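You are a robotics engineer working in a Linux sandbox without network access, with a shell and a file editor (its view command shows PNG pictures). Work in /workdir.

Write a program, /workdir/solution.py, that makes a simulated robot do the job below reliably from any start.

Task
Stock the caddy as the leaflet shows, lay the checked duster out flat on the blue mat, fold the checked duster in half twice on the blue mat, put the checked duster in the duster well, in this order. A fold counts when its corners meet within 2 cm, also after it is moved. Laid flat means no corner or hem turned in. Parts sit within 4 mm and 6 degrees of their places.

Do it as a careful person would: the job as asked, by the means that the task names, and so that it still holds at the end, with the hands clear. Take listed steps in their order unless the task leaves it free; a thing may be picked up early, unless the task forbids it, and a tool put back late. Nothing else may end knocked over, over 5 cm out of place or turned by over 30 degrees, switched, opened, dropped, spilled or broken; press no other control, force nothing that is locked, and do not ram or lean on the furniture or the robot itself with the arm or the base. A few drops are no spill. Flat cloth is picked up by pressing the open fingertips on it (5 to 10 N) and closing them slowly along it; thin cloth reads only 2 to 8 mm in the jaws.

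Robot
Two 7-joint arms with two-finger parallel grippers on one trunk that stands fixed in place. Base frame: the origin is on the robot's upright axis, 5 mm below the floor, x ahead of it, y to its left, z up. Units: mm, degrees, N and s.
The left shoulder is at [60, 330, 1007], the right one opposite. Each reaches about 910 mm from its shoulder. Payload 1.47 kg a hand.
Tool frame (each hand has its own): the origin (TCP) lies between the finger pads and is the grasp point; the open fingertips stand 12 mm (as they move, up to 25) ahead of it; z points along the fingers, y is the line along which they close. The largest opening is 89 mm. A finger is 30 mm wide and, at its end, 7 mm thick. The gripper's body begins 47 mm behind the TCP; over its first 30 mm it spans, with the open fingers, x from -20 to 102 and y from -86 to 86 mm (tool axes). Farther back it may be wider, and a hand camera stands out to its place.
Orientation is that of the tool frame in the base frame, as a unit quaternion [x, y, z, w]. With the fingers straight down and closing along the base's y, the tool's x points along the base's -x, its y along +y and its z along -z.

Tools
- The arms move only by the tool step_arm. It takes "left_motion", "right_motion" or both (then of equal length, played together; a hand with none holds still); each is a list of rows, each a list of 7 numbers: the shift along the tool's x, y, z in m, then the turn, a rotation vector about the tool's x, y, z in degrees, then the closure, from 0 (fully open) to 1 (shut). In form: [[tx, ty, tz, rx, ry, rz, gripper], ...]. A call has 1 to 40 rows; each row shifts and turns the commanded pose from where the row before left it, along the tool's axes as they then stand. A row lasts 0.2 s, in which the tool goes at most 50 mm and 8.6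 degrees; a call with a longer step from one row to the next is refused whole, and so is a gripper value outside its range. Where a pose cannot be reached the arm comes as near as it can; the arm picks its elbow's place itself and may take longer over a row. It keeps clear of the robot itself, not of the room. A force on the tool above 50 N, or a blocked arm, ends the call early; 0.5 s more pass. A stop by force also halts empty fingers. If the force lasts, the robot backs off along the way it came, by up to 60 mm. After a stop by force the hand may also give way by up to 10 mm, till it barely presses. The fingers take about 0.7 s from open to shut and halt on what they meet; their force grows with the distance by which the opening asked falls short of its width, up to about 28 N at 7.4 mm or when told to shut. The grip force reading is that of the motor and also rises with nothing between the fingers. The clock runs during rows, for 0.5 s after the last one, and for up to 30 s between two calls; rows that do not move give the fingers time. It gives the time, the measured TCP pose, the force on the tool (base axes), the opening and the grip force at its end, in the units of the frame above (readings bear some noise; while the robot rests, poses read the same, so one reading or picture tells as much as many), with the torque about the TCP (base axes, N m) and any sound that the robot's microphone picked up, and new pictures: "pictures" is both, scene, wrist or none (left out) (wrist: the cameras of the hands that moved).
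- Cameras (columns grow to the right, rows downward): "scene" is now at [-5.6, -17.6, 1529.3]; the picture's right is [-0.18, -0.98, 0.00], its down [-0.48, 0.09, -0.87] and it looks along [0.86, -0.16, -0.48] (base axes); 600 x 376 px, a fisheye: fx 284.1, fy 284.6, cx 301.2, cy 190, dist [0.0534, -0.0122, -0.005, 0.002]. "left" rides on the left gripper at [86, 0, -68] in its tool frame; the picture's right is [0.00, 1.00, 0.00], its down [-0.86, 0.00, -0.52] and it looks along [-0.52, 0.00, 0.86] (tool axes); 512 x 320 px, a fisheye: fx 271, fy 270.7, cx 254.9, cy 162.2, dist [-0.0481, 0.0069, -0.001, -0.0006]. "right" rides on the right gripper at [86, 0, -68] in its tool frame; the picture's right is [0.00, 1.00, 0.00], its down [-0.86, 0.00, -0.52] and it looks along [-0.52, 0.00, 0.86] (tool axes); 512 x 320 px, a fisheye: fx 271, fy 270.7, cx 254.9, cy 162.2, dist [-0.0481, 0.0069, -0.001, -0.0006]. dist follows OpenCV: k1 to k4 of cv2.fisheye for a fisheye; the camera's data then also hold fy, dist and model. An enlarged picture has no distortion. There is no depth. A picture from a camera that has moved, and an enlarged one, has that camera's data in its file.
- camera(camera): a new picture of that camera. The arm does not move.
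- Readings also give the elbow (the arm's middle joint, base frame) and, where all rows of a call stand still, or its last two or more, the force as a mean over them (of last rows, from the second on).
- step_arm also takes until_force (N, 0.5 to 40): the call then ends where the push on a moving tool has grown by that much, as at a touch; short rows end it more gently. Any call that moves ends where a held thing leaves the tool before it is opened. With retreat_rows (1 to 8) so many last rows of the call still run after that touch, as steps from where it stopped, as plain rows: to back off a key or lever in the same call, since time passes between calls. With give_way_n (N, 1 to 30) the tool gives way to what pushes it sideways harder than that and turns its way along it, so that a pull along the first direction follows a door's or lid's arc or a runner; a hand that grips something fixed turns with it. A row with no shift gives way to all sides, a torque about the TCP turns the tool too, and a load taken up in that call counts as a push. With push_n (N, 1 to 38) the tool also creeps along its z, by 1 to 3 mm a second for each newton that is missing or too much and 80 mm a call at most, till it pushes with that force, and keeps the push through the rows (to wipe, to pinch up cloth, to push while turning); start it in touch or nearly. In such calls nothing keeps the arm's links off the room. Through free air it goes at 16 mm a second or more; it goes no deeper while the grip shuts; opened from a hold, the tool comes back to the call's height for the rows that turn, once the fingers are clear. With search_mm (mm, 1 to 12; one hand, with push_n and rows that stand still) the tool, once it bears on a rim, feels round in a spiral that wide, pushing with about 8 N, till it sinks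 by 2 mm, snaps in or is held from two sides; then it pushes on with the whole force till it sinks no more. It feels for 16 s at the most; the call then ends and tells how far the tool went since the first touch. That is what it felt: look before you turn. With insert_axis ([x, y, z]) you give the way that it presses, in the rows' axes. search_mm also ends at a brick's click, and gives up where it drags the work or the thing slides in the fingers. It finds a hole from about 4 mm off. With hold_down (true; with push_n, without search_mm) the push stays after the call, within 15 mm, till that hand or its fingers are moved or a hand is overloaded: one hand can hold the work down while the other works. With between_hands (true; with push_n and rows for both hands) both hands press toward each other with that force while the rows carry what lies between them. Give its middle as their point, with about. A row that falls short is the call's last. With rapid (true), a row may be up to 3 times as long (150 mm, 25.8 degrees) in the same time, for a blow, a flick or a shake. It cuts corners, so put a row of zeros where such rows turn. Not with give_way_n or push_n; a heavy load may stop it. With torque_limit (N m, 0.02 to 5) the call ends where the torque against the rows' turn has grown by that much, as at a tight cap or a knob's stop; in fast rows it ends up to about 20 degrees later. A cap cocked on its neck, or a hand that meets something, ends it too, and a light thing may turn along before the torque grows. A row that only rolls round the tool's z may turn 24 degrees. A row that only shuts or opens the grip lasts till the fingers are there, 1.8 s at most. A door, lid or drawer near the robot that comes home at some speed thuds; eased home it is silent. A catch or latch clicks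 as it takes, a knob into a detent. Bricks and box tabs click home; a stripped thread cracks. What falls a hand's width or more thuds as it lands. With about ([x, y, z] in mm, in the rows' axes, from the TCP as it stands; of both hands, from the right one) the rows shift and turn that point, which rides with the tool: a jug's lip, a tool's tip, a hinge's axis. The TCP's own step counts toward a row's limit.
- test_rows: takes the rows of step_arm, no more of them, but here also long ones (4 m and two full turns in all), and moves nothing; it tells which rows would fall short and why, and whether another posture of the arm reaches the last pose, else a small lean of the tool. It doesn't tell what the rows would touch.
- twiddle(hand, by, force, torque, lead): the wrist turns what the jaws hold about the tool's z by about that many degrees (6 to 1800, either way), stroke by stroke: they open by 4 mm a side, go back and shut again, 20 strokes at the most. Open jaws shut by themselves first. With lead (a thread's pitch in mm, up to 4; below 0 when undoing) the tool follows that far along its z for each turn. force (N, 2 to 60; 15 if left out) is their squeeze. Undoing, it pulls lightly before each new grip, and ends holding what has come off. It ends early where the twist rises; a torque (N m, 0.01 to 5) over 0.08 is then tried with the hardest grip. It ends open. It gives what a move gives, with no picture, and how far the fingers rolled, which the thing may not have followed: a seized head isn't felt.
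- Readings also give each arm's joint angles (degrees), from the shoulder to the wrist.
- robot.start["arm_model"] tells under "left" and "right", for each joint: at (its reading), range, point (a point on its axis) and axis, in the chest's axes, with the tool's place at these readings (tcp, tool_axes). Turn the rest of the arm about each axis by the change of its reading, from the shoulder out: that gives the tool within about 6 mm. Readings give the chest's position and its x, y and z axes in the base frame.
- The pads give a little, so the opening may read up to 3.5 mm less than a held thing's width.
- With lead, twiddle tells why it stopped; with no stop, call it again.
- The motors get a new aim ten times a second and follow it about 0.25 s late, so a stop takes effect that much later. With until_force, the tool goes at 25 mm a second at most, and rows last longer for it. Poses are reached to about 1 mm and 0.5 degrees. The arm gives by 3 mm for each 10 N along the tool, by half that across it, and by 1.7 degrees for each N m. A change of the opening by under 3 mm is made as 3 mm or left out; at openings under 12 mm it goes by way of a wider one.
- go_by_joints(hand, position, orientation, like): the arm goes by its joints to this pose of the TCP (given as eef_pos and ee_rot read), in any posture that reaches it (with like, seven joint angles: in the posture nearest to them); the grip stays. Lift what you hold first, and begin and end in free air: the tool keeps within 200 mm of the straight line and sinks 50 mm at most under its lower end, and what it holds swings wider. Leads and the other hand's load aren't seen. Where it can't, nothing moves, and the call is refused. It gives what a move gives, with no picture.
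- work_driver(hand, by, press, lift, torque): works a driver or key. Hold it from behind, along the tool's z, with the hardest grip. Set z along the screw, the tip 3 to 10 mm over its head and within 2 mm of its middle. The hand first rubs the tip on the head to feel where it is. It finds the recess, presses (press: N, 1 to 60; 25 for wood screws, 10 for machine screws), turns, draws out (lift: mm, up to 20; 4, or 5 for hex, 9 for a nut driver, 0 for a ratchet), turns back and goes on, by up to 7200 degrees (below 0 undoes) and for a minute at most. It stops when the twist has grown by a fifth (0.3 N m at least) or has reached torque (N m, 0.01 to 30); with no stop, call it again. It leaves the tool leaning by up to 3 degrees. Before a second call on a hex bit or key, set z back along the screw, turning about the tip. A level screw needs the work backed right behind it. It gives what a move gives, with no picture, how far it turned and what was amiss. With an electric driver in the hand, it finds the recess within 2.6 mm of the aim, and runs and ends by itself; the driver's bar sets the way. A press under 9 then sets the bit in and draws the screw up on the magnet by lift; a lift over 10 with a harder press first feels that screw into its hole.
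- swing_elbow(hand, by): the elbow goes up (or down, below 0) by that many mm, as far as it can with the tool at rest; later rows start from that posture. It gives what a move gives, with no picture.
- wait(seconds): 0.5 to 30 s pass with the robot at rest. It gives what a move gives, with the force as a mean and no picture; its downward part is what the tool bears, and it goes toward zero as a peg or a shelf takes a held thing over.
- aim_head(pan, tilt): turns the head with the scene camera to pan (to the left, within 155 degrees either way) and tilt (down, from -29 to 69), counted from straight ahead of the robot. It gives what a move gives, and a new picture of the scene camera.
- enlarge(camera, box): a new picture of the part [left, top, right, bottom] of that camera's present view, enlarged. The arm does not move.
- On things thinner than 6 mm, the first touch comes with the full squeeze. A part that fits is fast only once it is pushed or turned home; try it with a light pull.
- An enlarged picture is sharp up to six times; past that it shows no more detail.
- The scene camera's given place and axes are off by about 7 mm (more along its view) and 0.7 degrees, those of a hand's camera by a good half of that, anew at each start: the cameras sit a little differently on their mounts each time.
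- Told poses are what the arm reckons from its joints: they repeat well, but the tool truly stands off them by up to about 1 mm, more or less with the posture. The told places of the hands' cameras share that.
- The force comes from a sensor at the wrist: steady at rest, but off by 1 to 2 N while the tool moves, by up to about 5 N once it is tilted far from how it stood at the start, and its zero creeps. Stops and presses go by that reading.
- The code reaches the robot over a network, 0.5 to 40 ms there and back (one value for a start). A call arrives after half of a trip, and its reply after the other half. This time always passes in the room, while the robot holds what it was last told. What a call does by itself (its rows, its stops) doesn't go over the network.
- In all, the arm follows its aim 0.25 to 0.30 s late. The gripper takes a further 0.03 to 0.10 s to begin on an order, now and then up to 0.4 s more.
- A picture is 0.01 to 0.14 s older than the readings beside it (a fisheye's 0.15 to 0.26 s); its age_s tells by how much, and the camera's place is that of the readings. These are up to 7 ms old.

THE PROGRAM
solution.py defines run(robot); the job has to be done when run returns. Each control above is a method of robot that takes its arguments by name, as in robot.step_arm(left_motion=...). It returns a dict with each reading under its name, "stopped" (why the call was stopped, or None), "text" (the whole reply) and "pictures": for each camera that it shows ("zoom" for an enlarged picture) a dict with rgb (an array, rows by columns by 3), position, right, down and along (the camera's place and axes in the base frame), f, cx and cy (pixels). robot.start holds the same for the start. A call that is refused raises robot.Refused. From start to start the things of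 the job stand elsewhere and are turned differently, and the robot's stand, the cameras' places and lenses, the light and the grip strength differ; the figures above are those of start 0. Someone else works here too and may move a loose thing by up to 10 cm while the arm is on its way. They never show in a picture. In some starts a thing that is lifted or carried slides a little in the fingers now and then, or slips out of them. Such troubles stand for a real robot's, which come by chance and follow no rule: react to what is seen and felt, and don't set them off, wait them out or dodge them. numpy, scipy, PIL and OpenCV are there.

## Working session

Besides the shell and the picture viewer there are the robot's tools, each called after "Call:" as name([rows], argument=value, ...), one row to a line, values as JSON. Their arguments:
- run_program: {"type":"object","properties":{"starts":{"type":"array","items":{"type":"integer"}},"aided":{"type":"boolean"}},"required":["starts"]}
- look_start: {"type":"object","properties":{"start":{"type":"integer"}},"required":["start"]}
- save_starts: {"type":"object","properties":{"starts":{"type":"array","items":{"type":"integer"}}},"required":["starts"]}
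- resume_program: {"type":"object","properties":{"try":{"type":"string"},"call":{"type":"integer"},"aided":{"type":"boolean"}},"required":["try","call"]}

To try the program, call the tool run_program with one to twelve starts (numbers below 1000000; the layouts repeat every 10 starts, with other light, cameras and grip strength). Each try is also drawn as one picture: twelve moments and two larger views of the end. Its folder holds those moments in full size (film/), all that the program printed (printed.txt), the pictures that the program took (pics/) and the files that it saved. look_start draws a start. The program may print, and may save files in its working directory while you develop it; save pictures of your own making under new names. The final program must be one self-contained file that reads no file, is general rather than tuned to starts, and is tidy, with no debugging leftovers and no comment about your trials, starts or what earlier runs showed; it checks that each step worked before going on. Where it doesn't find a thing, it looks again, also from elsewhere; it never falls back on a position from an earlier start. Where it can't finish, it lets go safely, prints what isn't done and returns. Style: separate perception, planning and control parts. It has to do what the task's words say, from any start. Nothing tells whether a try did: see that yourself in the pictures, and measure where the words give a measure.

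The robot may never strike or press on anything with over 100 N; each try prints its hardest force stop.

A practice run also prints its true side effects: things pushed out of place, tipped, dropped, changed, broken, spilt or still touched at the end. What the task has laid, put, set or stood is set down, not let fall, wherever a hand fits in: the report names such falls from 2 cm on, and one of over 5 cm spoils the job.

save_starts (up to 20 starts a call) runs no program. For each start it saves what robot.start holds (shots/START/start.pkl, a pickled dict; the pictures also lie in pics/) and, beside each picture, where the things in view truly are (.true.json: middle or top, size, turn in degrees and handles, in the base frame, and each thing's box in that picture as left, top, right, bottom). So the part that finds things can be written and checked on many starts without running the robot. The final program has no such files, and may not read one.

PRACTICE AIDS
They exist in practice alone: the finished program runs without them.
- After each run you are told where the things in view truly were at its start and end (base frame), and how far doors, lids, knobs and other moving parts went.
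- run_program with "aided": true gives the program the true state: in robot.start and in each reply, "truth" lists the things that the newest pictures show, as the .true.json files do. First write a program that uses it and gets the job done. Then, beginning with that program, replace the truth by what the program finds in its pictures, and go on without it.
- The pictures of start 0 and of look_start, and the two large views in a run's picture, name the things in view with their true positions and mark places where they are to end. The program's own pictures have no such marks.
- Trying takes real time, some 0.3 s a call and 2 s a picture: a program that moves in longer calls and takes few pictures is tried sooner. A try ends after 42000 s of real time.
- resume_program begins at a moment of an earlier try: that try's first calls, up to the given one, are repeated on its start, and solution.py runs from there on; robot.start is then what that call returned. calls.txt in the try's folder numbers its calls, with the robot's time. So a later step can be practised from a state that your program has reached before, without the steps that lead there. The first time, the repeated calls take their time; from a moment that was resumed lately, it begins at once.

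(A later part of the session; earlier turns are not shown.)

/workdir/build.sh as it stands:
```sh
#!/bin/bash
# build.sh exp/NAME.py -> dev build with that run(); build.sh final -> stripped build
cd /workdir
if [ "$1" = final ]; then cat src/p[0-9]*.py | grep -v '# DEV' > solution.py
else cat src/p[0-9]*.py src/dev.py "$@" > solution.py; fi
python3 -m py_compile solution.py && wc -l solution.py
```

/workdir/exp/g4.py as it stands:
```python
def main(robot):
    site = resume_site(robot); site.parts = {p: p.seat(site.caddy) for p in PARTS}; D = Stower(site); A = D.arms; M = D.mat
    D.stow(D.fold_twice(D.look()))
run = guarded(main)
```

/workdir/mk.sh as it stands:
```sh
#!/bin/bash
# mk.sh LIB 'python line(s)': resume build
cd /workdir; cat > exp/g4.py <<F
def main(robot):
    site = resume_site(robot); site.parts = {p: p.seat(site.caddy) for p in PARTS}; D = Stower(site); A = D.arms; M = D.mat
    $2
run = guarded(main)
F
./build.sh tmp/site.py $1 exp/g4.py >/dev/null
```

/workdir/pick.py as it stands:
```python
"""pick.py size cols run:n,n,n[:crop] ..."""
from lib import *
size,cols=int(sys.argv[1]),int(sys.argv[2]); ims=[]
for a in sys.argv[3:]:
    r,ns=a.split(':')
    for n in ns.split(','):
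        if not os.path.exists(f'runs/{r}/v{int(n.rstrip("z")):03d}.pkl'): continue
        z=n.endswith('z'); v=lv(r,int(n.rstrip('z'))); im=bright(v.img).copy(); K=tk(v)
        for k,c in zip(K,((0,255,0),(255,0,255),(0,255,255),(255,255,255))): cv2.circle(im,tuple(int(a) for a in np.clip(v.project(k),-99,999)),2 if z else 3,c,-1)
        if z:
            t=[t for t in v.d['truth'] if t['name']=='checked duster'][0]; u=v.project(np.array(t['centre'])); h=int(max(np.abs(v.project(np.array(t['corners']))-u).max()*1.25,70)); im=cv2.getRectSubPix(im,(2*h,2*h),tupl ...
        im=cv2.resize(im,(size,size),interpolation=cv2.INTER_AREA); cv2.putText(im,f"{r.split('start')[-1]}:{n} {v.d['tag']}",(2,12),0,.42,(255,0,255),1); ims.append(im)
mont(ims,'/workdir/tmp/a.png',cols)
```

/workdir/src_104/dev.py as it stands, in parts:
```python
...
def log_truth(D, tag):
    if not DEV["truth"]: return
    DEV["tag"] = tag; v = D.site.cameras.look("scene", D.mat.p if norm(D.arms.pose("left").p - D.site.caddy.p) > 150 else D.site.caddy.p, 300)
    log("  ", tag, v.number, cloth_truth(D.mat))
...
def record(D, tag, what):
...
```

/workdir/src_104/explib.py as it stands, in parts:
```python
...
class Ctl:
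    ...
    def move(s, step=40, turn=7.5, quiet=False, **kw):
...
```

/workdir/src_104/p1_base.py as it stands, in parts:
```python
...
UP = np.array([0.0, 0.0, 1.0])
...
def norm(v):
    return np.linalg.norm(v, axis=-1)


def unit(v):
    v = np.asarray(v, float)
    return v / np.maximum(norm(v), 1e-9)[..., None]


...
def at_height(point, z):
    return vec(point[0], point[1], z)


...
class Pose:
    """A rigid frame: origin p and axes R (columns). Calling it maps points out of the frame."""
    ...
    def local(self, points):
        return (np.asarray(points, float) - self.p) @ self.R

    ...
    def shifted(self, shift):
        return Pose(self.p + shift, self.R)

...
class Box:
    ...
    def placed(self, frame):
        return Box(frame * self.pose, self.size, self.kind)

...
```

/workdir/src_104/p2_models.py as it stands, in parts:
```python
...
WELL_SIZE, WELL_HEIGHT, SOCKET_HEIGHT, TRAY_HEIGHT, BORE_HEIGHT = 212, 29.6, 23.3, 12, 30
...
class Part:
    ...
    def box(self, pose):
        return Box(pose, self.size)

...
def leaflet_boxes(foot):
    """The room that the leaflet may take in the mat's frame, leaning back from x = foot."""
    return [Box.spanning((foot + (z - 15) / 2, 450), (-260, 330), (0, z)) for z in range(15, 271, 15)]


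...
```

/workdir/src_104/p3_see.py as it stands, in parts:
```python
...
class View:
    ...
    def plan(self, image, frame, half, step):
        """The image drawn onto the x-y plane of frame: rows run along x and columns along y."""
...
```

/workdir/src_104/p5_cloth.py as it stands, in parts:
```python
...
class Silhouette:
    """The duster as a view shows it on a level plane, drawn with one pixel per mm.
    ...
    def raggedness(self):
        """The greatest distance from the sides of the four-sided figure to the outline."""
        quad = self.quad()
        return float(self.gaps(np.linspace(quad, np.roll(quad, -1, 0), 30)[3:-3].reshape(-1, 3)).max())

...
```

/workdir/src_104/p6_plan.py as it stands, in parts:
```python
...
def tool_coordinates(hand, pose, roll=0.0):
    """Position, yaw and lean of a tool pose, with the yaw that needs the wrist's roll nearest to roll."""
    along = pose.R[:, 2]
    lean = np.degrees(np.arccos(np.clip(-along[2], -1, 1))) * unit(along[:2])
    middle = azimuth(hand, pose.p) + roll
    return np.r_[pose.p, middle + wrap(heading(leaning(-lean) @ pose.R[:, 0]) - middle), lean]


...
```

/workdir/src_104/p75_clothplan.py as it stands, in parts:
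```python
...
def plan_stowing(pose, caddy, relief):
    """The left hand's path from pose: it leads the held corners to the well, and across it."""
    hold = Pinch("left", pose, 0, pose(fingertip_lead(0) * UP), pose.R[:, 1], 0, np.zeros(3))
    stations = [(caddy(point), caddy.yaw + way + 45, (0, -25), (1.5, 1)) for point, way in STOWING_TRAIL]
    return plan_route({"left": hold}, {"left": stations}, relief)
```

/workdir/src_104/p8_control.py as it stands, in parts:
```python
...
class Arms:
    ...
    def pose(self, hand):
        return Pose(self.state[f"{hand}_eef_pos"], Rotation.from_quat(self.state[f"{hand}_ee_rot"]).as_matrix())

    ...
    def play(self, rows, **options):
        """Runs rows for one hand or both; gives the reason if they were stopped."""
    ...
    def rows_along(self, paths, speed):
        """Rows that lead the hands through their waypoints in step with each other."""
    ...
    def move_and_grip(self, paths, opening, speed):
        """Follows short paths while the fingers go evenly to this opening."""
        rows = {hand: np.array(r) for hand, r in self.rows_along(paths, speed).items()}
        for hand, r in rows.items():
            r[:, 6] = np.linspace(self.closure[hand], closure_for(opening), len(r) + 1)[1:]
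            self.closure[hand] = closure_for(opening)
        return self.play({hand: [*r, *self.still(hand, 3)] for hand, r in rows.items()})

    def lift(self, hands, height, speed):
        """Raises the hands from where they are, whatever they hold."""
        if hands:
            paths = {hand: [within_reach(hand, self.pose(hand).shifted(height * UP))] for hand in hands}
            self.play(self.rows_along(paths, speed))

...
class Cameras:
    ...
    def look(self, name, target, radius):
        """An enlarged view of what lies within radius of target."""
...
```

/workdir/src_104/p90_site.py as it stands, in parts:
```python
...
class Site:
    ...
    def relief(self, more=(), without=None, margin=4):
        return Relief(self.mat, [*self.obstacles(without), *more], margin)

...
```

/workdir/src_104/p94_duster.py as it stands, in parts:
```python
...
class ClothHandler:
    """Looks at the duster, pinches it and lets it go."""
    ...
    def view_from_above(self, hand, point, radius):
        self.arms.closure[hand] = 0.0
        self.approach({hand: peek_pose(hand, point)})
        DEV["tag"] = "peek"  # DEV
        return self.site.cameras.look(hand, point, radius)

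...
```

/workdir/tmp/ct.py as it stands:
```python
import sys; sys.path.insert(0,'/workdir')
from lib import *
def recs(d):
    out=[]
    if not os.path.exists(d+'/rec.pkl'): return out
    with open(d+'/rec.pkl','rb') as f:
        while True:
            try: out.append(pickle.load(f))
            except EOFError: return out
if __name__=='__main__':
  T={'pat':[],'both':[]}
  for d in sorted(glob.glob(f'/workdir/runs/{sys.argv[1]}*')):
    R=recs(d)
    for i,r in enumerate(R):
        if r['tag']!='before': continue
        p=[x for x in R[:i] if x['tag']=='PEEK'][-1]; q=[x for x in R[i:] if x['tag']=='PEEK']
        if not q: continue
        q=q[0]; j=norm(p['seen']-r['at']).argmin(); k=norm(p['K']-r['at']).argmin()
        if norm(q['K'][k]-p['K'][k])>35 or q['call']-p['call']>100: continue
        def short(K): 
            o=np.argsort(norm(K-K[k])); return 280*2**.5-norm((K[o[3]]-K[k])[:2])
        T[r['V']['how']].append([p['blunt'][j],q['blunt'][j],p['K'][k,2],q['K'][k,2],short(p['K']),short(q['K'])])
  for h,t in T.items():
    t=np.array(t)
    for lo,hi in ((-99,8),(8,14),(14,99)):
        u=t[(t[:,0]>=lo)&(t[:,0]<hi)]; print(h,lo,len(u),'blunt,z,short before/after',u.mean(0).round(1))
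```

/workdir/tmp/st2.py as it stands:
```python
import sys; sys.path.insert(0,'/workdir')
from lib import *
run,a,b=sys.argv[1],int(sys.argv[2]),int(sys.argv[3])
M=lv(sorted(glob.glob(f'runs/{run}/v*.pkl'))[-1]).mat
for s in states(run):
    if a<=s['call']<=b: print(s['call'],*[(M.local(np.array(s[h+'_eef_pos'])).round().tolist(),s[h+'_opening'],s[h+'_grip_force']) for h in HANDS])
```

View /workdir/tmp/a.png

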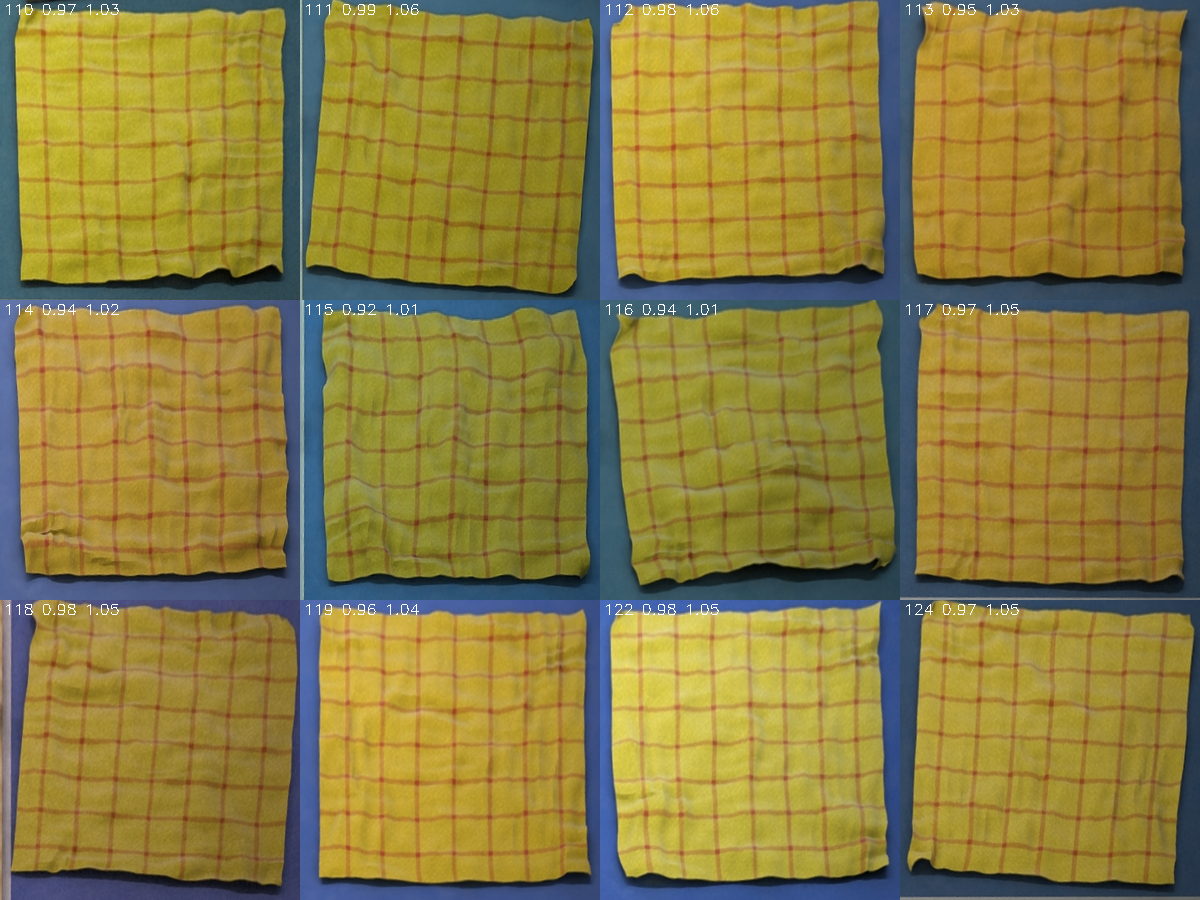

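```bash
cd /workdir; for s in 117 115 113; do grep -E " (shut|down) |RESULT WELL" runs/104_start$s/log.txt | tail -3 | cut -c1-170; done; sed -n 384,398p runs/104_start117/calls.txt; python3 mksite.py '104_start11[0-9]'; cat mksite.py; cat exp/none.py; cat tmp/rl2.py | head -20
```

```text
c389 t790    shut [102] [[-221,149,19],[-222,145,18],[-222,155,26],[-219,157,29]] open 0.25 top 30 [[-223.1  124.3    6.2] [-215.1 -472.4  344.2]] [4.80 88.90] [[ 0.6 -1.
c392 t798    down 103 [[84,479,53],[83,482,47],[83,484,59],[82,480,63]] open 0.2 top 65
c397 t806 RESULT WELL 10.00 [[124,474,17],[121,475,19],[125,479,20],[118,481,21]] open 0.23 top 39
c394 t815    shut [103] [[-228,143,18],[-228,145,23],[-228,152,26],[-214,142,19]] open 0.25 top 25 [[-223.4  122.3    4.9] [-197.9 -450.9  337.4]] [4.90 88.80] [[ 1.  -2.
c397 t824    down 104 [[85,484,50],[82,487,52],[84,485,61],[84,470,49]] open 0.23 top 61
c402 t832 RESULT WELL 19.00 [[119,487,18],[106,491,27],[121,490,26],[114,474,25]] open 0.26 top 40
c665 t1365    shut [154] [[-217,150,27],[-227,149,26],[-223,150,25],[-216,141,22]] open 0.24 top 26 [[-224.4  118.2    6.5] [-161.6 -357.   330.1]] [4.30 88.90] [[ 0.5 -1
c668 t1374    down 155 [[81,476,63],[81,486,61],[84,481,62],[81,476,52]] open 0.22 top 62
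c673 t1382 RESULT WELL 30.00 [[120,482,26],[116,492,31],[122,491,17],[102,478,36]] open 0.26 top 38
384 778.5 s step_arm
385 782.6 s step_arm
386 785.0 s step_arm
387 787.0 s step_arm
388 789.5 s step_arm
389 789.5 s enlarge
390 790.7 s step_arm
391 797.9 s step_arm
392 797.9 s enlarge
393 798.9 s step_arm
394 800.2 s step_arm
395 801.8 s step_arm
396 805.5 s step_arm
397 805.5 s enlarge
398 808.3 s step_arm
import sys,glob,pickle,numpy as np
S={}
for run in [r for a in sys.argv[1:] for r in sorted(glob.glob('/workdir/runs/'+a))]:
    m={};w={}
    for f in sorted(glob.glob(f'{run}/v*.pkl')):
        d=pickle.load(open(f,'rb')); w[d['name']]=np.array(d['white']).tolist(); m={k:np.array(v).tolist() for k,v in d['mounts'].items()}
        key=tuple(d['mat'][0].tolist()) if 'mat' in d else None
    S[key]=([a.tolist() for a in d['caddy']],[a.tolist() for a in d['mat']],m,w,run[-11:])
open('/workdir/tmp/site.py','w').write(f'''def resume_site(robot):
    site = DEV["site"] = Site(robot); site.cameras.aim_head(8, 48); S = {S}
    c, m, mo, w, name = S[min(S, key=lambda k: norm(true_frame("blue mat").p + [0, 0, 2] - k))]; log("site", name)
    site.caddy, site.mat = Pose(*c), Pose(*m)
    site.cameras.mounts = {{k: np.array(v) for k, v in mo.items()}}; site.cameras.whites = {{k: np.array(v) for k, v in w.items()}}
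    return site
''')


import sys; sys.path.insert(0,'/workdir/tmp')
from sf import *
rows=[]; ims=[]
for d in sorted(sum((glob.glob(f'/workdir/runs/{a}*') for a in sys.argv[1].split(',')),[])):
    R=recs(d); run=os.path.basename(d)
    for i,r in enumerate(R):
        if r['tag']!='WELL': continue
        F1=[q for q in R[:i] if q['tag']=='F1'][-1]; P=[q for q in R[:i] if q['tag']=='PROBED'][-1]
        K1=F1['F']['K1']; o=np.argsort(K1[:,0]); held,free=o[:2],o[2:]; held=held[np.argsort(-K1[held,1])]; free=free[np.argsort(-K1[free,1])]
        order=[free[1],held[1],held[0],free[0]]; z=lambda a:(a-a[0])[1:]
        a=z(P['K'][order]*[-1,1,1]); b=z(r['F']['K0'][order]*[-1,1,1]); T=[]
        for n in (r['n']-2,r['n']-1):
            v=lv(run,n); H=Pose(*v.d['hands']['left'][:2]); t=H.local(tk(v)[order]); T.append(t[:,[0,2,1]]*[1,-1,np.sign(H.R[2,1]) if n==r['n']-2 else sg]); sg=np.sign(H.R[2,1]) if n==r['n']-2 else sg
        q=r['seen']; w=(r['K'][order])@turn_z(heading(r['K'].mean(0)-q.mean(0))-45); w=z(w[:,[1,0,2]])
        rows.append((b-a,z(T[0])-b,z(T[1])-z(T[0]),w-z(T[1]),w-a)); print(d[-3:],*[f(x[:,:2])+' |' for x in rows[-1]],f(T[1][0]))
        for n in (r['n']-2,r['n']-1,r['n']):
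            v=lv(run,n); K=tk(v); c=v.project(K.mean(0)); h=int(60*v.scale_at(K.mean(0))); im=bright(v.img).copy()
            for k in K: cv2.circle(im,tuple(int(x) for x in v.project(k)),max(1,h//50),(0,255,0),-1)
            ims.append(cv2.resize(cv2.getRectSubPix(im,(2*h,2*h),tuple(map(float,c))),(160,160),interpolation=cv2.INTER_AREA))
for k,n in enumerate(('push','scoop','trail','release','all')): X=np.array([r[k] for r in rows]); print(n,np.median(X,0).round().tolist(),'+-',np.std(X,0).round().tolist())
```

```bash
cd /workdir; cat > exp/rel.py <<'E'
def release2(D, opening=16, shift=8, wipe=0):
    A = D.arms; P = A.pose("left"); c = D.site.caddy
    out = unit(at_height(P.R[:, 1], 0)); out *= np.sign(out @ c.R[:, 0])
    log_truth(D, "down")
    A.move_and_grip({"left": [P.shifted(shift * out)]}, opening, 12)
    log_truth(D, "open")
    A.play(A.rows_along({"left": [(A.pose("left") * Pose(-32 * UP)).shifted(wipe * out)]}, 50))
    A.lift(["left"], 150, 200)
    square = Silhouette(D.view_from_above("left", c.p, 150), c, (WELL_SIZE / 2,) * 2)
    record(D, "WELL", square)
E
./mk.sh exp/rel.py 'release2(D)'
```

```text
(no output)
```

Call:
resume_program(try="104_start117", call=392, aided=true)

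```text
start 117: the program ran to its end; ended at 810 s after 12 calls; force stops 0; side effects: none; picture: runs/105_start117/film.png
truly, at the start (base frame, mm): chalk carton middle [525.0, 593.0, 785.0], turned -86.0 degrees; chalk carton middle [531.0, 505.0, 785.0], turned -86.0 degrees; chalk carton middle [538.0, 418.0, 785.0], turned -86.0 degrees; chalk carton middle [557.0, 206.0, 785.0], turned 16.0 degrees; board rubber middle [623.0, 126.0, 758.0], turned 132.0 degrees; chalk holder middle [710.0, 172.0, 795.0], turned -86.0 degrees; checked duster middle [705.0, -111.0, 749.0], its own corners [[679.0, -59.0, 733.0], [618.0, -80.0, 740.0], [744.0, -180.0, 733.0], [738.0, -51.0, 739.0]], 26% lying open; blue mat top [719.0, -102.0, 732.0], turned -86.0 degrees; duster well top [719.0, 328.0, 748.0], turned -86.0 degrees; caddy kit board middle [665.0, 395.0, 749.0], turned -86.0 degrees; blackboard caddy middle [713.0, 399.0, 760.0], turned -86.0 degrees
truly, at the end (base frame, mm): chalk carton middle [726.0, 544.0, 790.0], turned -85.0 degrees; chalk carton middle [623.0, 536.0, 790.0], turned -85.0 degrees; chalk carton middle [778.0, 548.0, 790.0], turned -86.0 degrees; chalk carton middle [674.0, 540.0, 790.0], turned 94.0 degrees; board rubber middle [752.0, 469.0, 766.0], turned 94.0 degrees; chalk holder middle [640.0, 459.0, 802.0], turned -55.0 degrees; checked duster middle [634.0, 400.0, 775.0], its own corners [[575.0, 441.0, 766.0], [578.0, 431.0, 779.0], [583.0, 440.0, 778.0], [589.0, 430.0, 784.0]], 14% lying open; blue mat top [719.0, -102.0, 732.0], turned -86.0 degrees; duster well top [719.0, 328.0, 748.0], turned -86.0 degrees; caddy kit board middle [665.0, 395.0, 749.0], turned -86.0 degrees; blackboard caddy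 middle [713.0, 399.0, 760.0], turned -86.0 degrees; school t-shirt middle [957.0, 363.0, 767.0], its own corners (two of the hem, then the upper outer ends) [[877.0, 361.0, 734.0], [951.0, 385.0, 733.0], [981.0, 266.0, 733.0], [891.0, 431.0, 735.0]], the middle of its top edge [1053.0, 317.0, 733.0], 17% lying open
```

```bash
cd /workdir; cat runs/105_start117/log.txt | cut -c1-200; tail -13 runs/105_start117/calls.txt; ls runs/105_start117; python3 tmp/st2.py 105_start117 0 12; python3 pick.py 400 4 105_start117:1,2,3,4
```

```text
c3 t799 site 04_start117
c5 t802 LOOK 1 share 0.00 [0 0 0 0] rag 0 | [[-76,511,350],[-78,511,344],[-78,510,356],[-75,508,360]] open 0.09 top 362
c5 t802 foot 179.00 115 201.88
c6 t802    down 2 [[-76,511,349],[-78,511,344],[-78,510,356],[-75,508,360]] open 0.1 top 361
c8 t804    open 3 [[-100,552,34],[-97,542,47],[-92,551,46],[-87,540,52]] open 0.14 top 80
c12 t810 RESULT WELL 25.00 [[-100,552,34],[-97,542,47],[-92,551,46],[-87,540,52]] open 0.14 top 80
392 797.9 s enlarge
393 797.9 s camera
394 797.9 s camera
395 798.9 s aim_head
396 802.1 s step_arm
397 802.1 s enlarge
398 802.3 s enlarge
399 804.3 s step_arm
400 804.3 s enlarge
401 805.7 s step_arm
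402 807.2 s step_arm
403 810.2 s step_arm
404 810.2 s enlarge
calls.txt
film
film.png
log.txt
pics
printed.txt
rec.pkl
solution.py
states.pkl
v001.pkl
v002.pkl
v003.pkl
v004.pkl
0 ([82.0, 481.0, 50.0], 4.4, 22.8) ([-215.0, -472.0, 369.0], 88.9, 0.0)
3 ([82.0, 481.0, 50.0], 4.4, 23.2) ([-215.0, -472.0, 369.0], 88.9, 0.2)
4 ([-78.0, 510.0, 347.0], 4.4, 23.1) ([-215.0, -473.0, 368.0], 88.9, 0.0)
7 ([-78.0, 517.0, 347.0], 16.1, 0.0) ([-215.0, -472.0, 368.0], 88.9, 0.0)
9 ([-77.0, 517.0, 378.0], 16.1, 0.1) ([-215.0, -472.0, 368.0], 88.9, 0.0)
10 ([-78.0, 516.0, 529.0], 16.1, 0.0) ([-215.0, -472.0, 368.0], 88.9, 0.1)
11 ([-24.0, 434.0, 131.0], 88.9, 0.0) ([-215.0, -473.0, 368.0], 88.9, 0.0)
```

View /workdir/tmp/a.png

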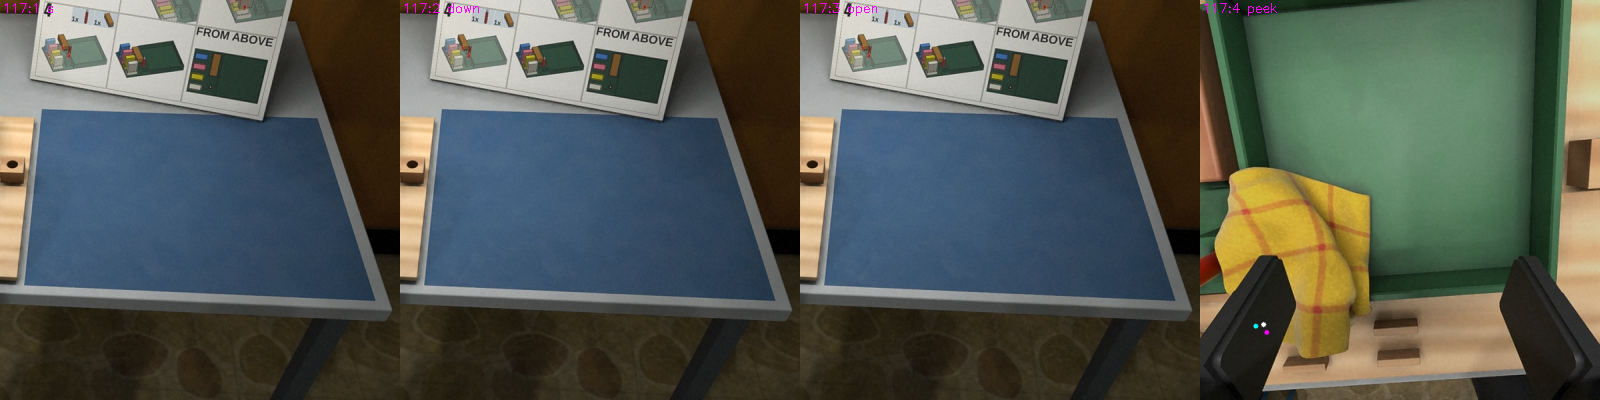

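```bash
cd /workdir; cat >> exp/rel.py <<'E'
def _init(self, site):
    self.site, self.arms, self.mat = site, site.arms, site.mat
    self.ahead, self.left = site.mat.R[:, 0], site.mat.R[:, 1]
    self.relief = site.relief([box.placed(self.mat) for box in leaflet_boxes(170)]); DEV["D"] = self
ClothHandler.__init__ = _init
E
./mk.sh exp/rel.py 'release2(D)'
```

```text
(no output)
```

Call:
resume_program(try="104_start117", call=392, aided=true)

```text
start 117: the program ran to its end; ended at 808 s after 10 calls; force stops 0; side effects: none; picture: runs/106_start117/film.png
truly, at the start (base frame, mm): chalk carton middle [525.0, 593.0, 785.0], turned -86.0 degrees; chalk carton middle [531.0, 505.0, 785.0], turned -86.0 degrees; chalk carton middle [538.0, 418.0, 785.0], turned -86.0 degrees; chalk carton middle [557.0, 206.0, 785.0], turned 16.0 degrees; board rubber middle [623.0, 126.0, 758.0], turned 132.0 degrees; chalk holder middle [710.0, 172.0, 795.0], turned -86.0 degrees; checked duster middle [705.0, -111.0, 749.0], its own corners [[679.0, -59.0, 733.0], [618.0, -80.0, 740.0], [744.0, -180.0, 733.0], [738.0, -51.0, 739.0]], 26% lying open; blue mat top [719.0, -102.0, 732.0], turned -86.0 degrees; duster well top [719.0, 328.0, 748.0], turned -86.0 degrees; caddy kit board middle [665.0, 395.0, 749.0], turned -86.0 degrees; blackboard caddy middle [713.0, 399.0, 760.0], turned -86.0 degrees
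truly, at the end (base frame, mm): chalk carton middle [726.0, 544.0, 790.0], turned -85.0 degrees; chalk carton middle [623.0, 536.0, 790.0], turned -85.0 degrees; chalk carton middle [778.0, 548.0, 790.0], turned -86.0 degrees; chalk carton middle [674.0, 540.0, 790.0], turned 94.0 degrees; board rubber middle [752.0, 469.0, 766.0], turned 94.0 degrees; chalk holder middle [640.0, 459.0, 802.0], turned -55.0 degrees; checked duster middle [735.0, 316.0, 754.0], its own corners [[807.0, 379.0, 749.0], [804.0, 380.0, 750.0], [808.0, 384.0, 752.0], [803.0, 384.0, 753.0]], 23% lying open; blue mat top [719.0, -102.0, 732.0], turned -86.0 degrees; duster well top [719.0, 328.0, 748.0], turned -86.0 degrees; caddy kit board middle [665.0, 395.0, 749.0], turned -86.0 degrees; blackboard caddy middle [713.0, 399.0, 760.0], turned -86.0 degrees; school t-shirt middle [957.0, 363.0, 767.0], its own corners (two of the hem, then the upper outer ends) [[877.0, 361.0, 734.0], [951.0, 385.0, 733.0], [981.0, 266.0, 733.0], [891.0, 431.0, 735.0]], the middle of its top edge [1053.0, 317.0, 733.0], 17% lying open
```

```bash
cd /workdir; cat runs/106_start117/log.txt | cut -c1-200; python3 pick.py 400 4 106_start117:1,2,3 104_start117:104
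```

```text
c3 t799 site 04_start117
c4 t799    down 1 [[84,479,53],[83,482,47],[83,484,60],[82,480,63]] open 0.2 top 65
c6 t801    open 2 [[95,475,50],[94,477,48],[95,480,57],[94,478,59]] open 0.21 top 60
c10 t808 RESULT WELL 8.00 [[127,472,17],[124,474,18],[128,477,20],[123,478,21]] open 0.23 top 39
```

View /workdir/tmp/a.png

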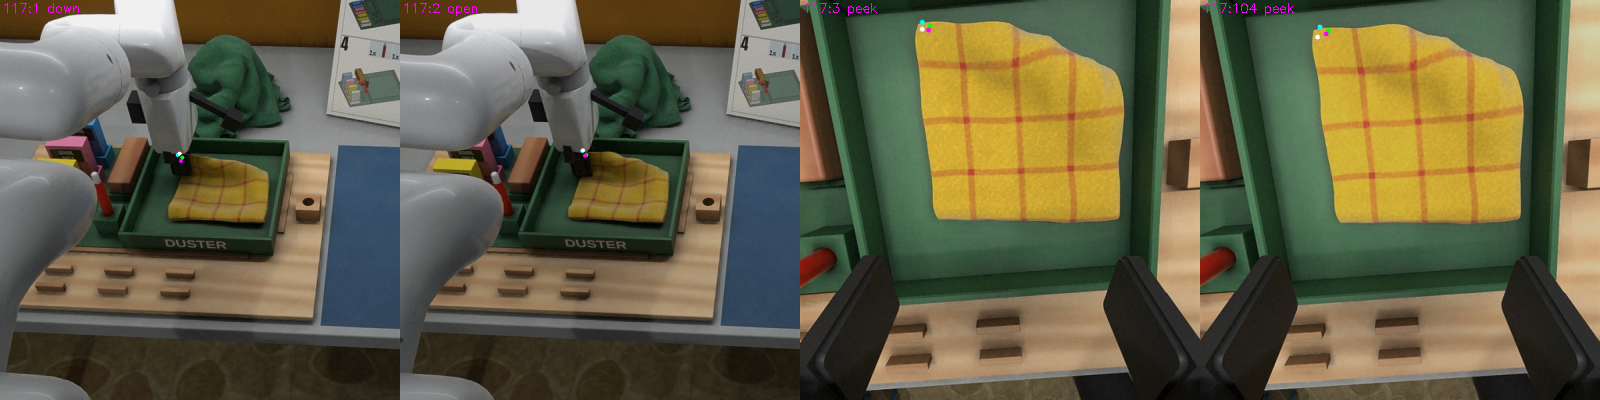

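```bash
cd /workdir; cat > tmp/wl2.py <<'E'
import sys; sys.path.insert(0,'/workdir/tmp')
from sf import *
ims=[]
for d in sorted(sum((glob.glob(f'/workdir/runs/{a}*') for a in sys.argv[1].split(',')),[])):
    for r in recs(d):
        if r['tag']!='WELL': continue
        v=lv(d.split('/')[-1],r['n']); K=tk(v)
        S=Silhouette(v,v.caddy,(WELL_SIZE/2,)*2)
        im=np.clip(v.plan(v.raw,v.caddy,(120,120),1.0),0,255).astype(np.uint8)[::-1,::-1][:240,:240].copy()
        cv2.putText(im,f"{d[-3:]} {norm(K[:,None]-K).max():.0f} {r['open']} {S.share*4:.2f} r{S.raggedness():.0f}",(3,14),0,.5,(255,255,255)); ims.append(im)
while len(ims)%6 and len(ims)>6: ims.append(ims[0]*0)
cv2.imwrite('/workdir/tmp/a.png',np.vstack([np.hstack(ims[i:i+6]) for i in range(0,len(ims),6)])[...,::-1])
E
python3 tmp/wl2.py 104,097
```

```text
(no output)
```

View /workdir/tmp/a.png

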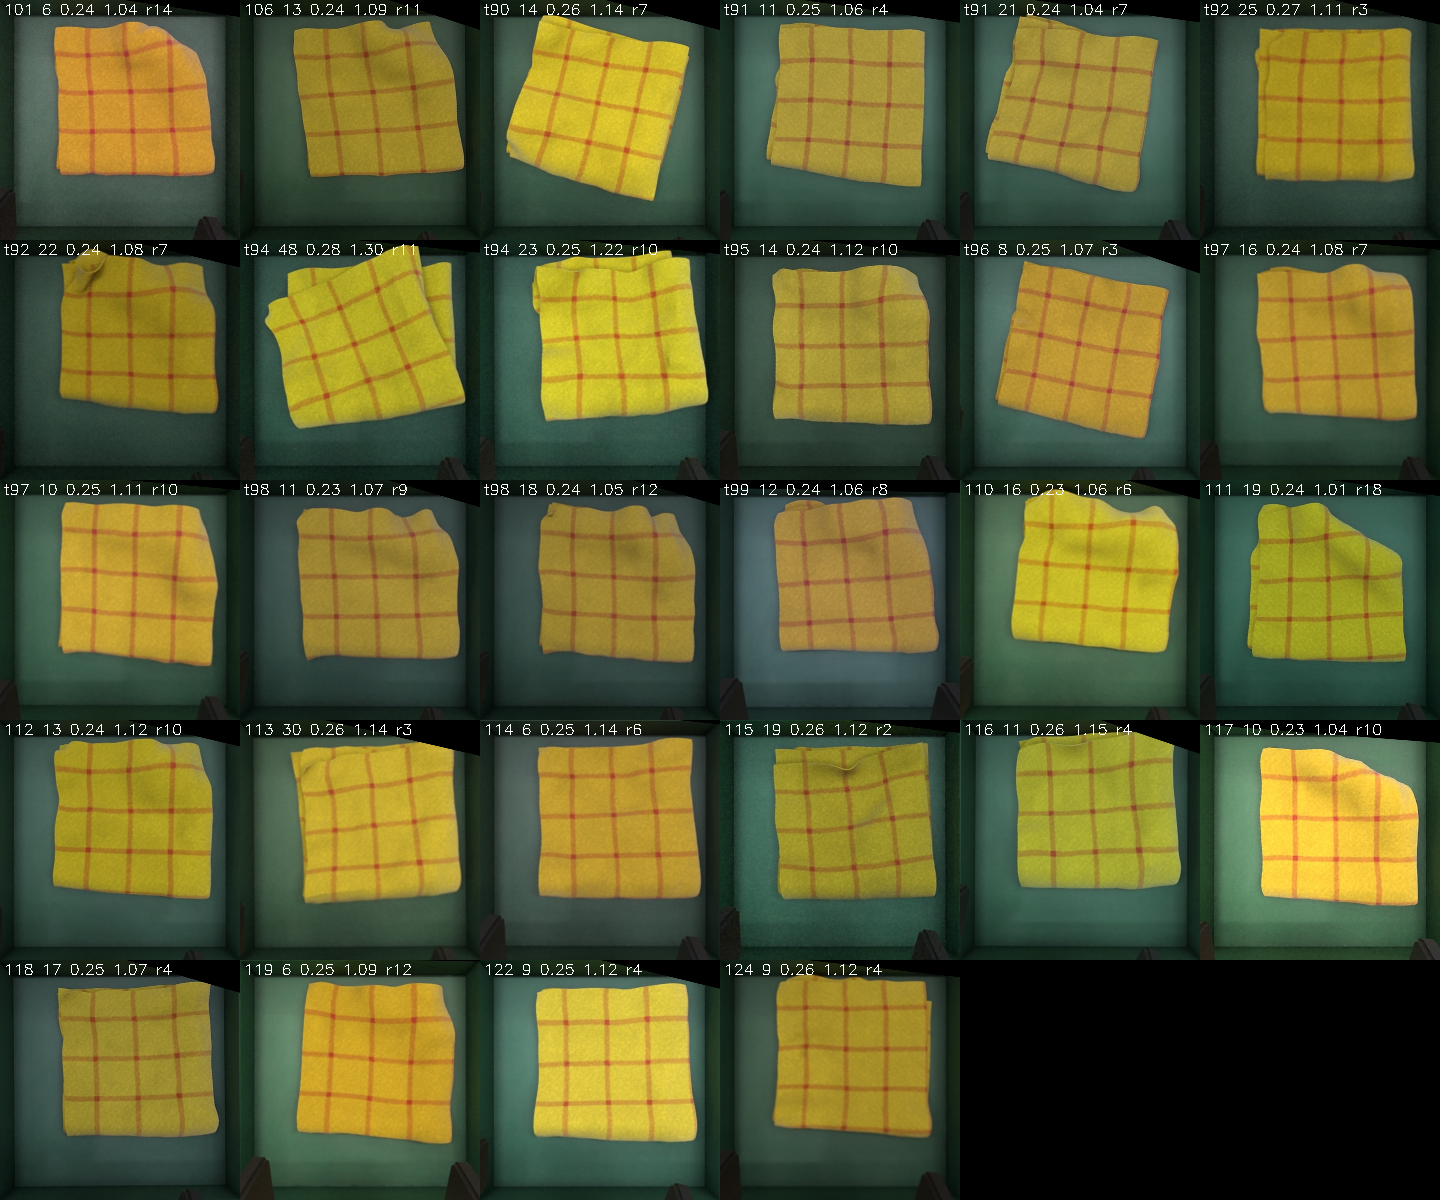

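```bash
cd /workdir; cat >> exp/rel.py <<'E'
def trail(D, T, shots=True):
    global STOWING_TRAIL
    STOWING_TRAIL = T; A = D.arms
    path = plan_stowing(A.pose("left"), D.site.caddy, D.relief)["left"]
    for p in path:
        A.move({"left": p}, speed=80, loaded=True, settle=1); log(D.site.caddy.local(p([0, 0, 25])), tool_coordinates("left", p)[3:].round())
        D.site.cameras.look("scene", at_height(p.p, D.mat.p[2] + 20) + [-20, -60, 0], 160)
    release2(D)
E
./mk.sh exp/rel.py 'D.site.cameras.look("scene", A.pose("left").p+[50,0,-50], 200); trail(D, STOWING_TRAIL)'
```

```text
(no output)
```

Call:
resume_program(try="104_start117", call=390, aided=true)

```text
start 117: the program ran to its end; ended at 813 s after 21 calls; force stops 0; side effects: none; picture: runs/107_start117/film.png
truly, at the start (base frame, mm): chalk carton middle [525.0, 593.0, 785.0], turned -86.0 degrees; chalk carton middle [531.0, 505.0, 785.0], turned -86.0 degrees; chalk carton middle [538.0, 418.0, 785.0], turned -86.0 degrees; chalk carton middle [557.0, 206.0, 785.0], turned 16.0 degrees; board rubber middle [623.0, 126.0, 758.0], turned 132.0 degrees; chalk holder middle [710.0, 172.0, 795.0], turned -86.0 degrees; checked duster middle [705.0, -111.0, 749.0], its own corners [[679.0, -59.0, 733.0], [618.0, -80.0, 740.0], [744.0, -180.0, 733.0], [738.0, -51.0, 739.0]], 26% lying open; blue mat top [719.0, -102.0, 732.0], turned -86.0 degrees; duster well top [719.0, 328.0, 748.0], turned -86.0 degrees; caddy kit board middle [665.0, 395.0, 749.0], turned -86.0 degrees; blackboard caddy middle [713.0, 399.0, 760.0], turned -86.0 degrees
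truly, at the end (base frame, mm): chalk carton middle [726.0, 544.0, 790.0], turned -85.0 degrees; chalk carton middle [623.0, 536.0, 790.0], turned -85.0 degrees; chalk carton middle [674.0, 540.0, 790.0], turned 94.0 degrees; board rubber middle [752.0, 469.0, 766.0], turned 94.0 degrees; chalk holder middle [640.0, 459.0, 802.0], turned -55.0 degrees; checked duster middle [735.0, 316.0, 754.0], its own corners [[808.0, 379.0, 749.0], [805.0, 380.0, 751.0], [809.0, 384.0, 752.0], [803.0, 384.0, 753.0]], 23% lying open; blue mat top [719.0, -102.0, 732.0], turned -86.0 degrees; duster well top [719.0, 328.0, 748.0], turned -86.0 degrees; caddy kit board middle [665.0, 395.0, 749.0], turned -86.0 degrees; blackboard caddy middle [713.0, 399.0, 760.0], turned -86.0 degrees; school t-shirt middle [957.0, 363.0, 767.0], its own corners (two of the hem, then the upper outer ends) [[877.0, 361.0, 734.0], [951.0, 385.0, 733.0], [981.0, 266.0, 733.0], [891.0, 431.0, 735.0]], the middle of its top edge [1053.0, 317.0, 733.0], 17% lying open
```

```bash
cd /workdir; cat runs/107_start117/log.txt | cut -c1-200; python3 pick.py 360 4 107_start117:1,2,3,4,5,6,8,9
```

```text
c3 t792 site 04_start117
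c5 t794 [-190.  -225.    55.9] [-19.  -5. -31.]
c7 t797 [-122.  -120.    61.2] [-49. -15. -21.]
c9 t799 [-62.  -50.   57.2] [-69. -21. -14.]
c11 t801 [ 5. 12. 30.] [-81.  -7.  -1.]
c13 t802 [48. 52.  5.] [-86.  -1.  -0.]
c15 t802    down 7 [[84,478,53],[82,482,48],[82,483,60],[81,479,64]] open 0.2 top 65
c17 t805    open 8 [[94,474,52],[92,476,51],[94,477,60],[92,476,60]] open 0.21 top 61
c21 t813 RESULT WELL 8.00 [[128,472,17],[125,474,19],[129,477,20],[123,478,21]] open 0.23 top 39
```

View /workdir/tmp/a.png

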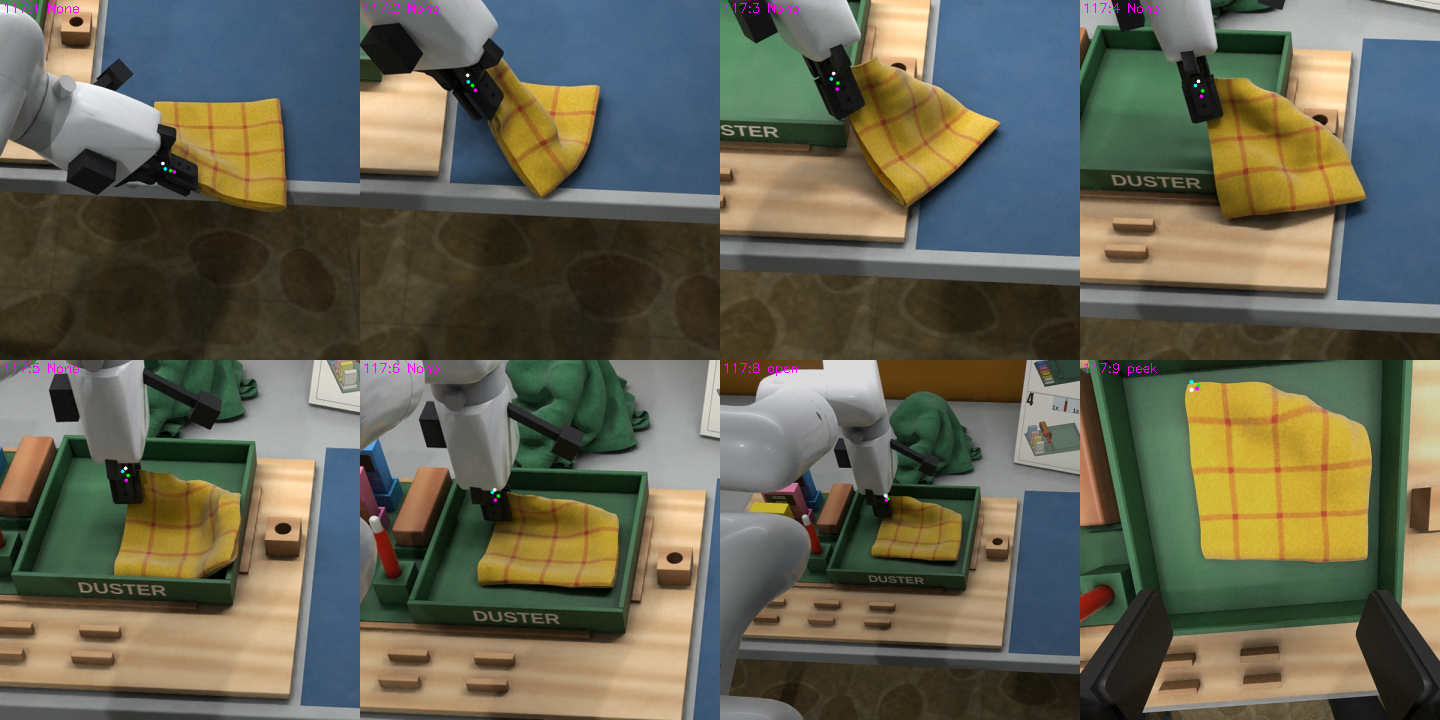

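```bash
cd /workdir; ./mk.sh exp/rel.py 'trail(D, (((-195, -215, 45), -80), ((-150, -100, 52), -120), ((-85, -15, 48), -140), ((-15, 35, 28), -140), ((40, 60, 5), -135)))'
```

```text
(no output)
```

Call:
resume_program(try="104_start117", call=390, aided=true)

```text
start 117: the program ran to its end; ended at 813 s after 20 calls; force stops 0; side effects: none; picture: runs/108_start117/film.png
truly, at the start (base frame, mm): chalk carton middle [525.0, 593.0, 785.0], turned -86.0 degrees; chalk carton middle [531.0, 505.0, 785.0], turned -86.0 degrees; chalk carton middle [538.0, 418.0, 785.0], turned -86.0 degrees; chalk carton middle [557.0, 206.0, 785.0], turned 16.0 degrees; board rubber middle [623.0, 126.0, 758.0], turned 132.0 degrees; chalk holder middle [710.0, 172.0, 795.0], turned -86.0 degrees; checked duster middle [705.0, -111.0, 749.0], its own corners [[679.0, -59.0, 733.0], [618.0, -80.0, 740.0], [744.0, -180.0, 733.0], [738.0, -51.0, 739.0]], 26% lying open; blue mat top [719.0, -102.0, 732.0], turned -86.0 degrees; duster well top [719.0, 328.0, 748.0], turned -86.0 degrees; caddy kit board middle [665.0, 395.0, 749.0], turned -86.0 degrees; blackboard caddy middle [713.0, 399.0, 760.0], turned -86.0 degrees
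truly, at the end (base frame, mm): chalk carton middle [726.0, 544.0, 790.0], turned -85.0 degrees; chalk carton middle [623.0, 536.0, 790.0], turned -85.0 degrees; chalk carton middle [674.0, 540.0, 790.0], turned 94.0 degrees; board rubber middle [752.0, 469.0, 766.0], turned 94.0 degrees; chalk holder middle [640.0, 459.0, 802.0], turned -55.0 degrees; checked duster middle [724.0, 328.0, 751.0], its own corners [[799.0, 383.0, 749.0], [797.0, 387.0, 749.0], [800.0, 391.0, 751.0], [796.0, 392.0, 753.0]], 25% lying open; blue mat top [719.0, -102.0, 732.0], turned -86.0 degrees; duster well top [719.0, 328.0, 748.0], turned -86.0 degrees; caddy kit board middle [665.0, 395.0, 749.0], turned -86.0 degrees; blackboard caddy middle [713.0, 399.0, 760.0], turned -86.0 degrees; school t-shirt middle [957.0, 363.0, 767.0], its own corners (two of the hem, then the upper outer ends) [[877.0, 361.0, 734.0], [951.0, 385.0, 733.0], [981.0, 266.0, 733.0], [891.0, 431.0, 735.0]], the middle of its top edge [1053.0, 317.0, 733.0], 17% lying open
```

```bash
cd /workdir; cat runs/108_start117/log.txt | cut -c1-200; python3 pick.py 300 6 108_start117:1,2,3,4,5,8
```

```text
c3 t792 site 04_start117
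c4 t794 [-195.  -215.    55.9] [-29. -10. -30.]
c6 t797 [-150.  -100.    61.2] [-69. -21. -14.]
c8 t799 [-85.  -15.   55.7] [-91. -25.   0.]
c10 t801 [-15.  35.  32.] [-91. -13.   0.]
c12 t803 [40. 60.  5.] [-86.  -1.  -0.]
c14 t803    down 6 [[77,486,53],[75,490,47],[75,492,59],[74,488,63]] open 0.22 top 65
c16 t805    open 7 [[89,475,55],[86,480,54],[87,480,63],[87,478,64]] open 0.24 top 64
c20 t813 RESULT WELL 10.00 [[119,477,17],[117,481,17],[121,485,19],[117,486,21]] open 0.25 top 31
```

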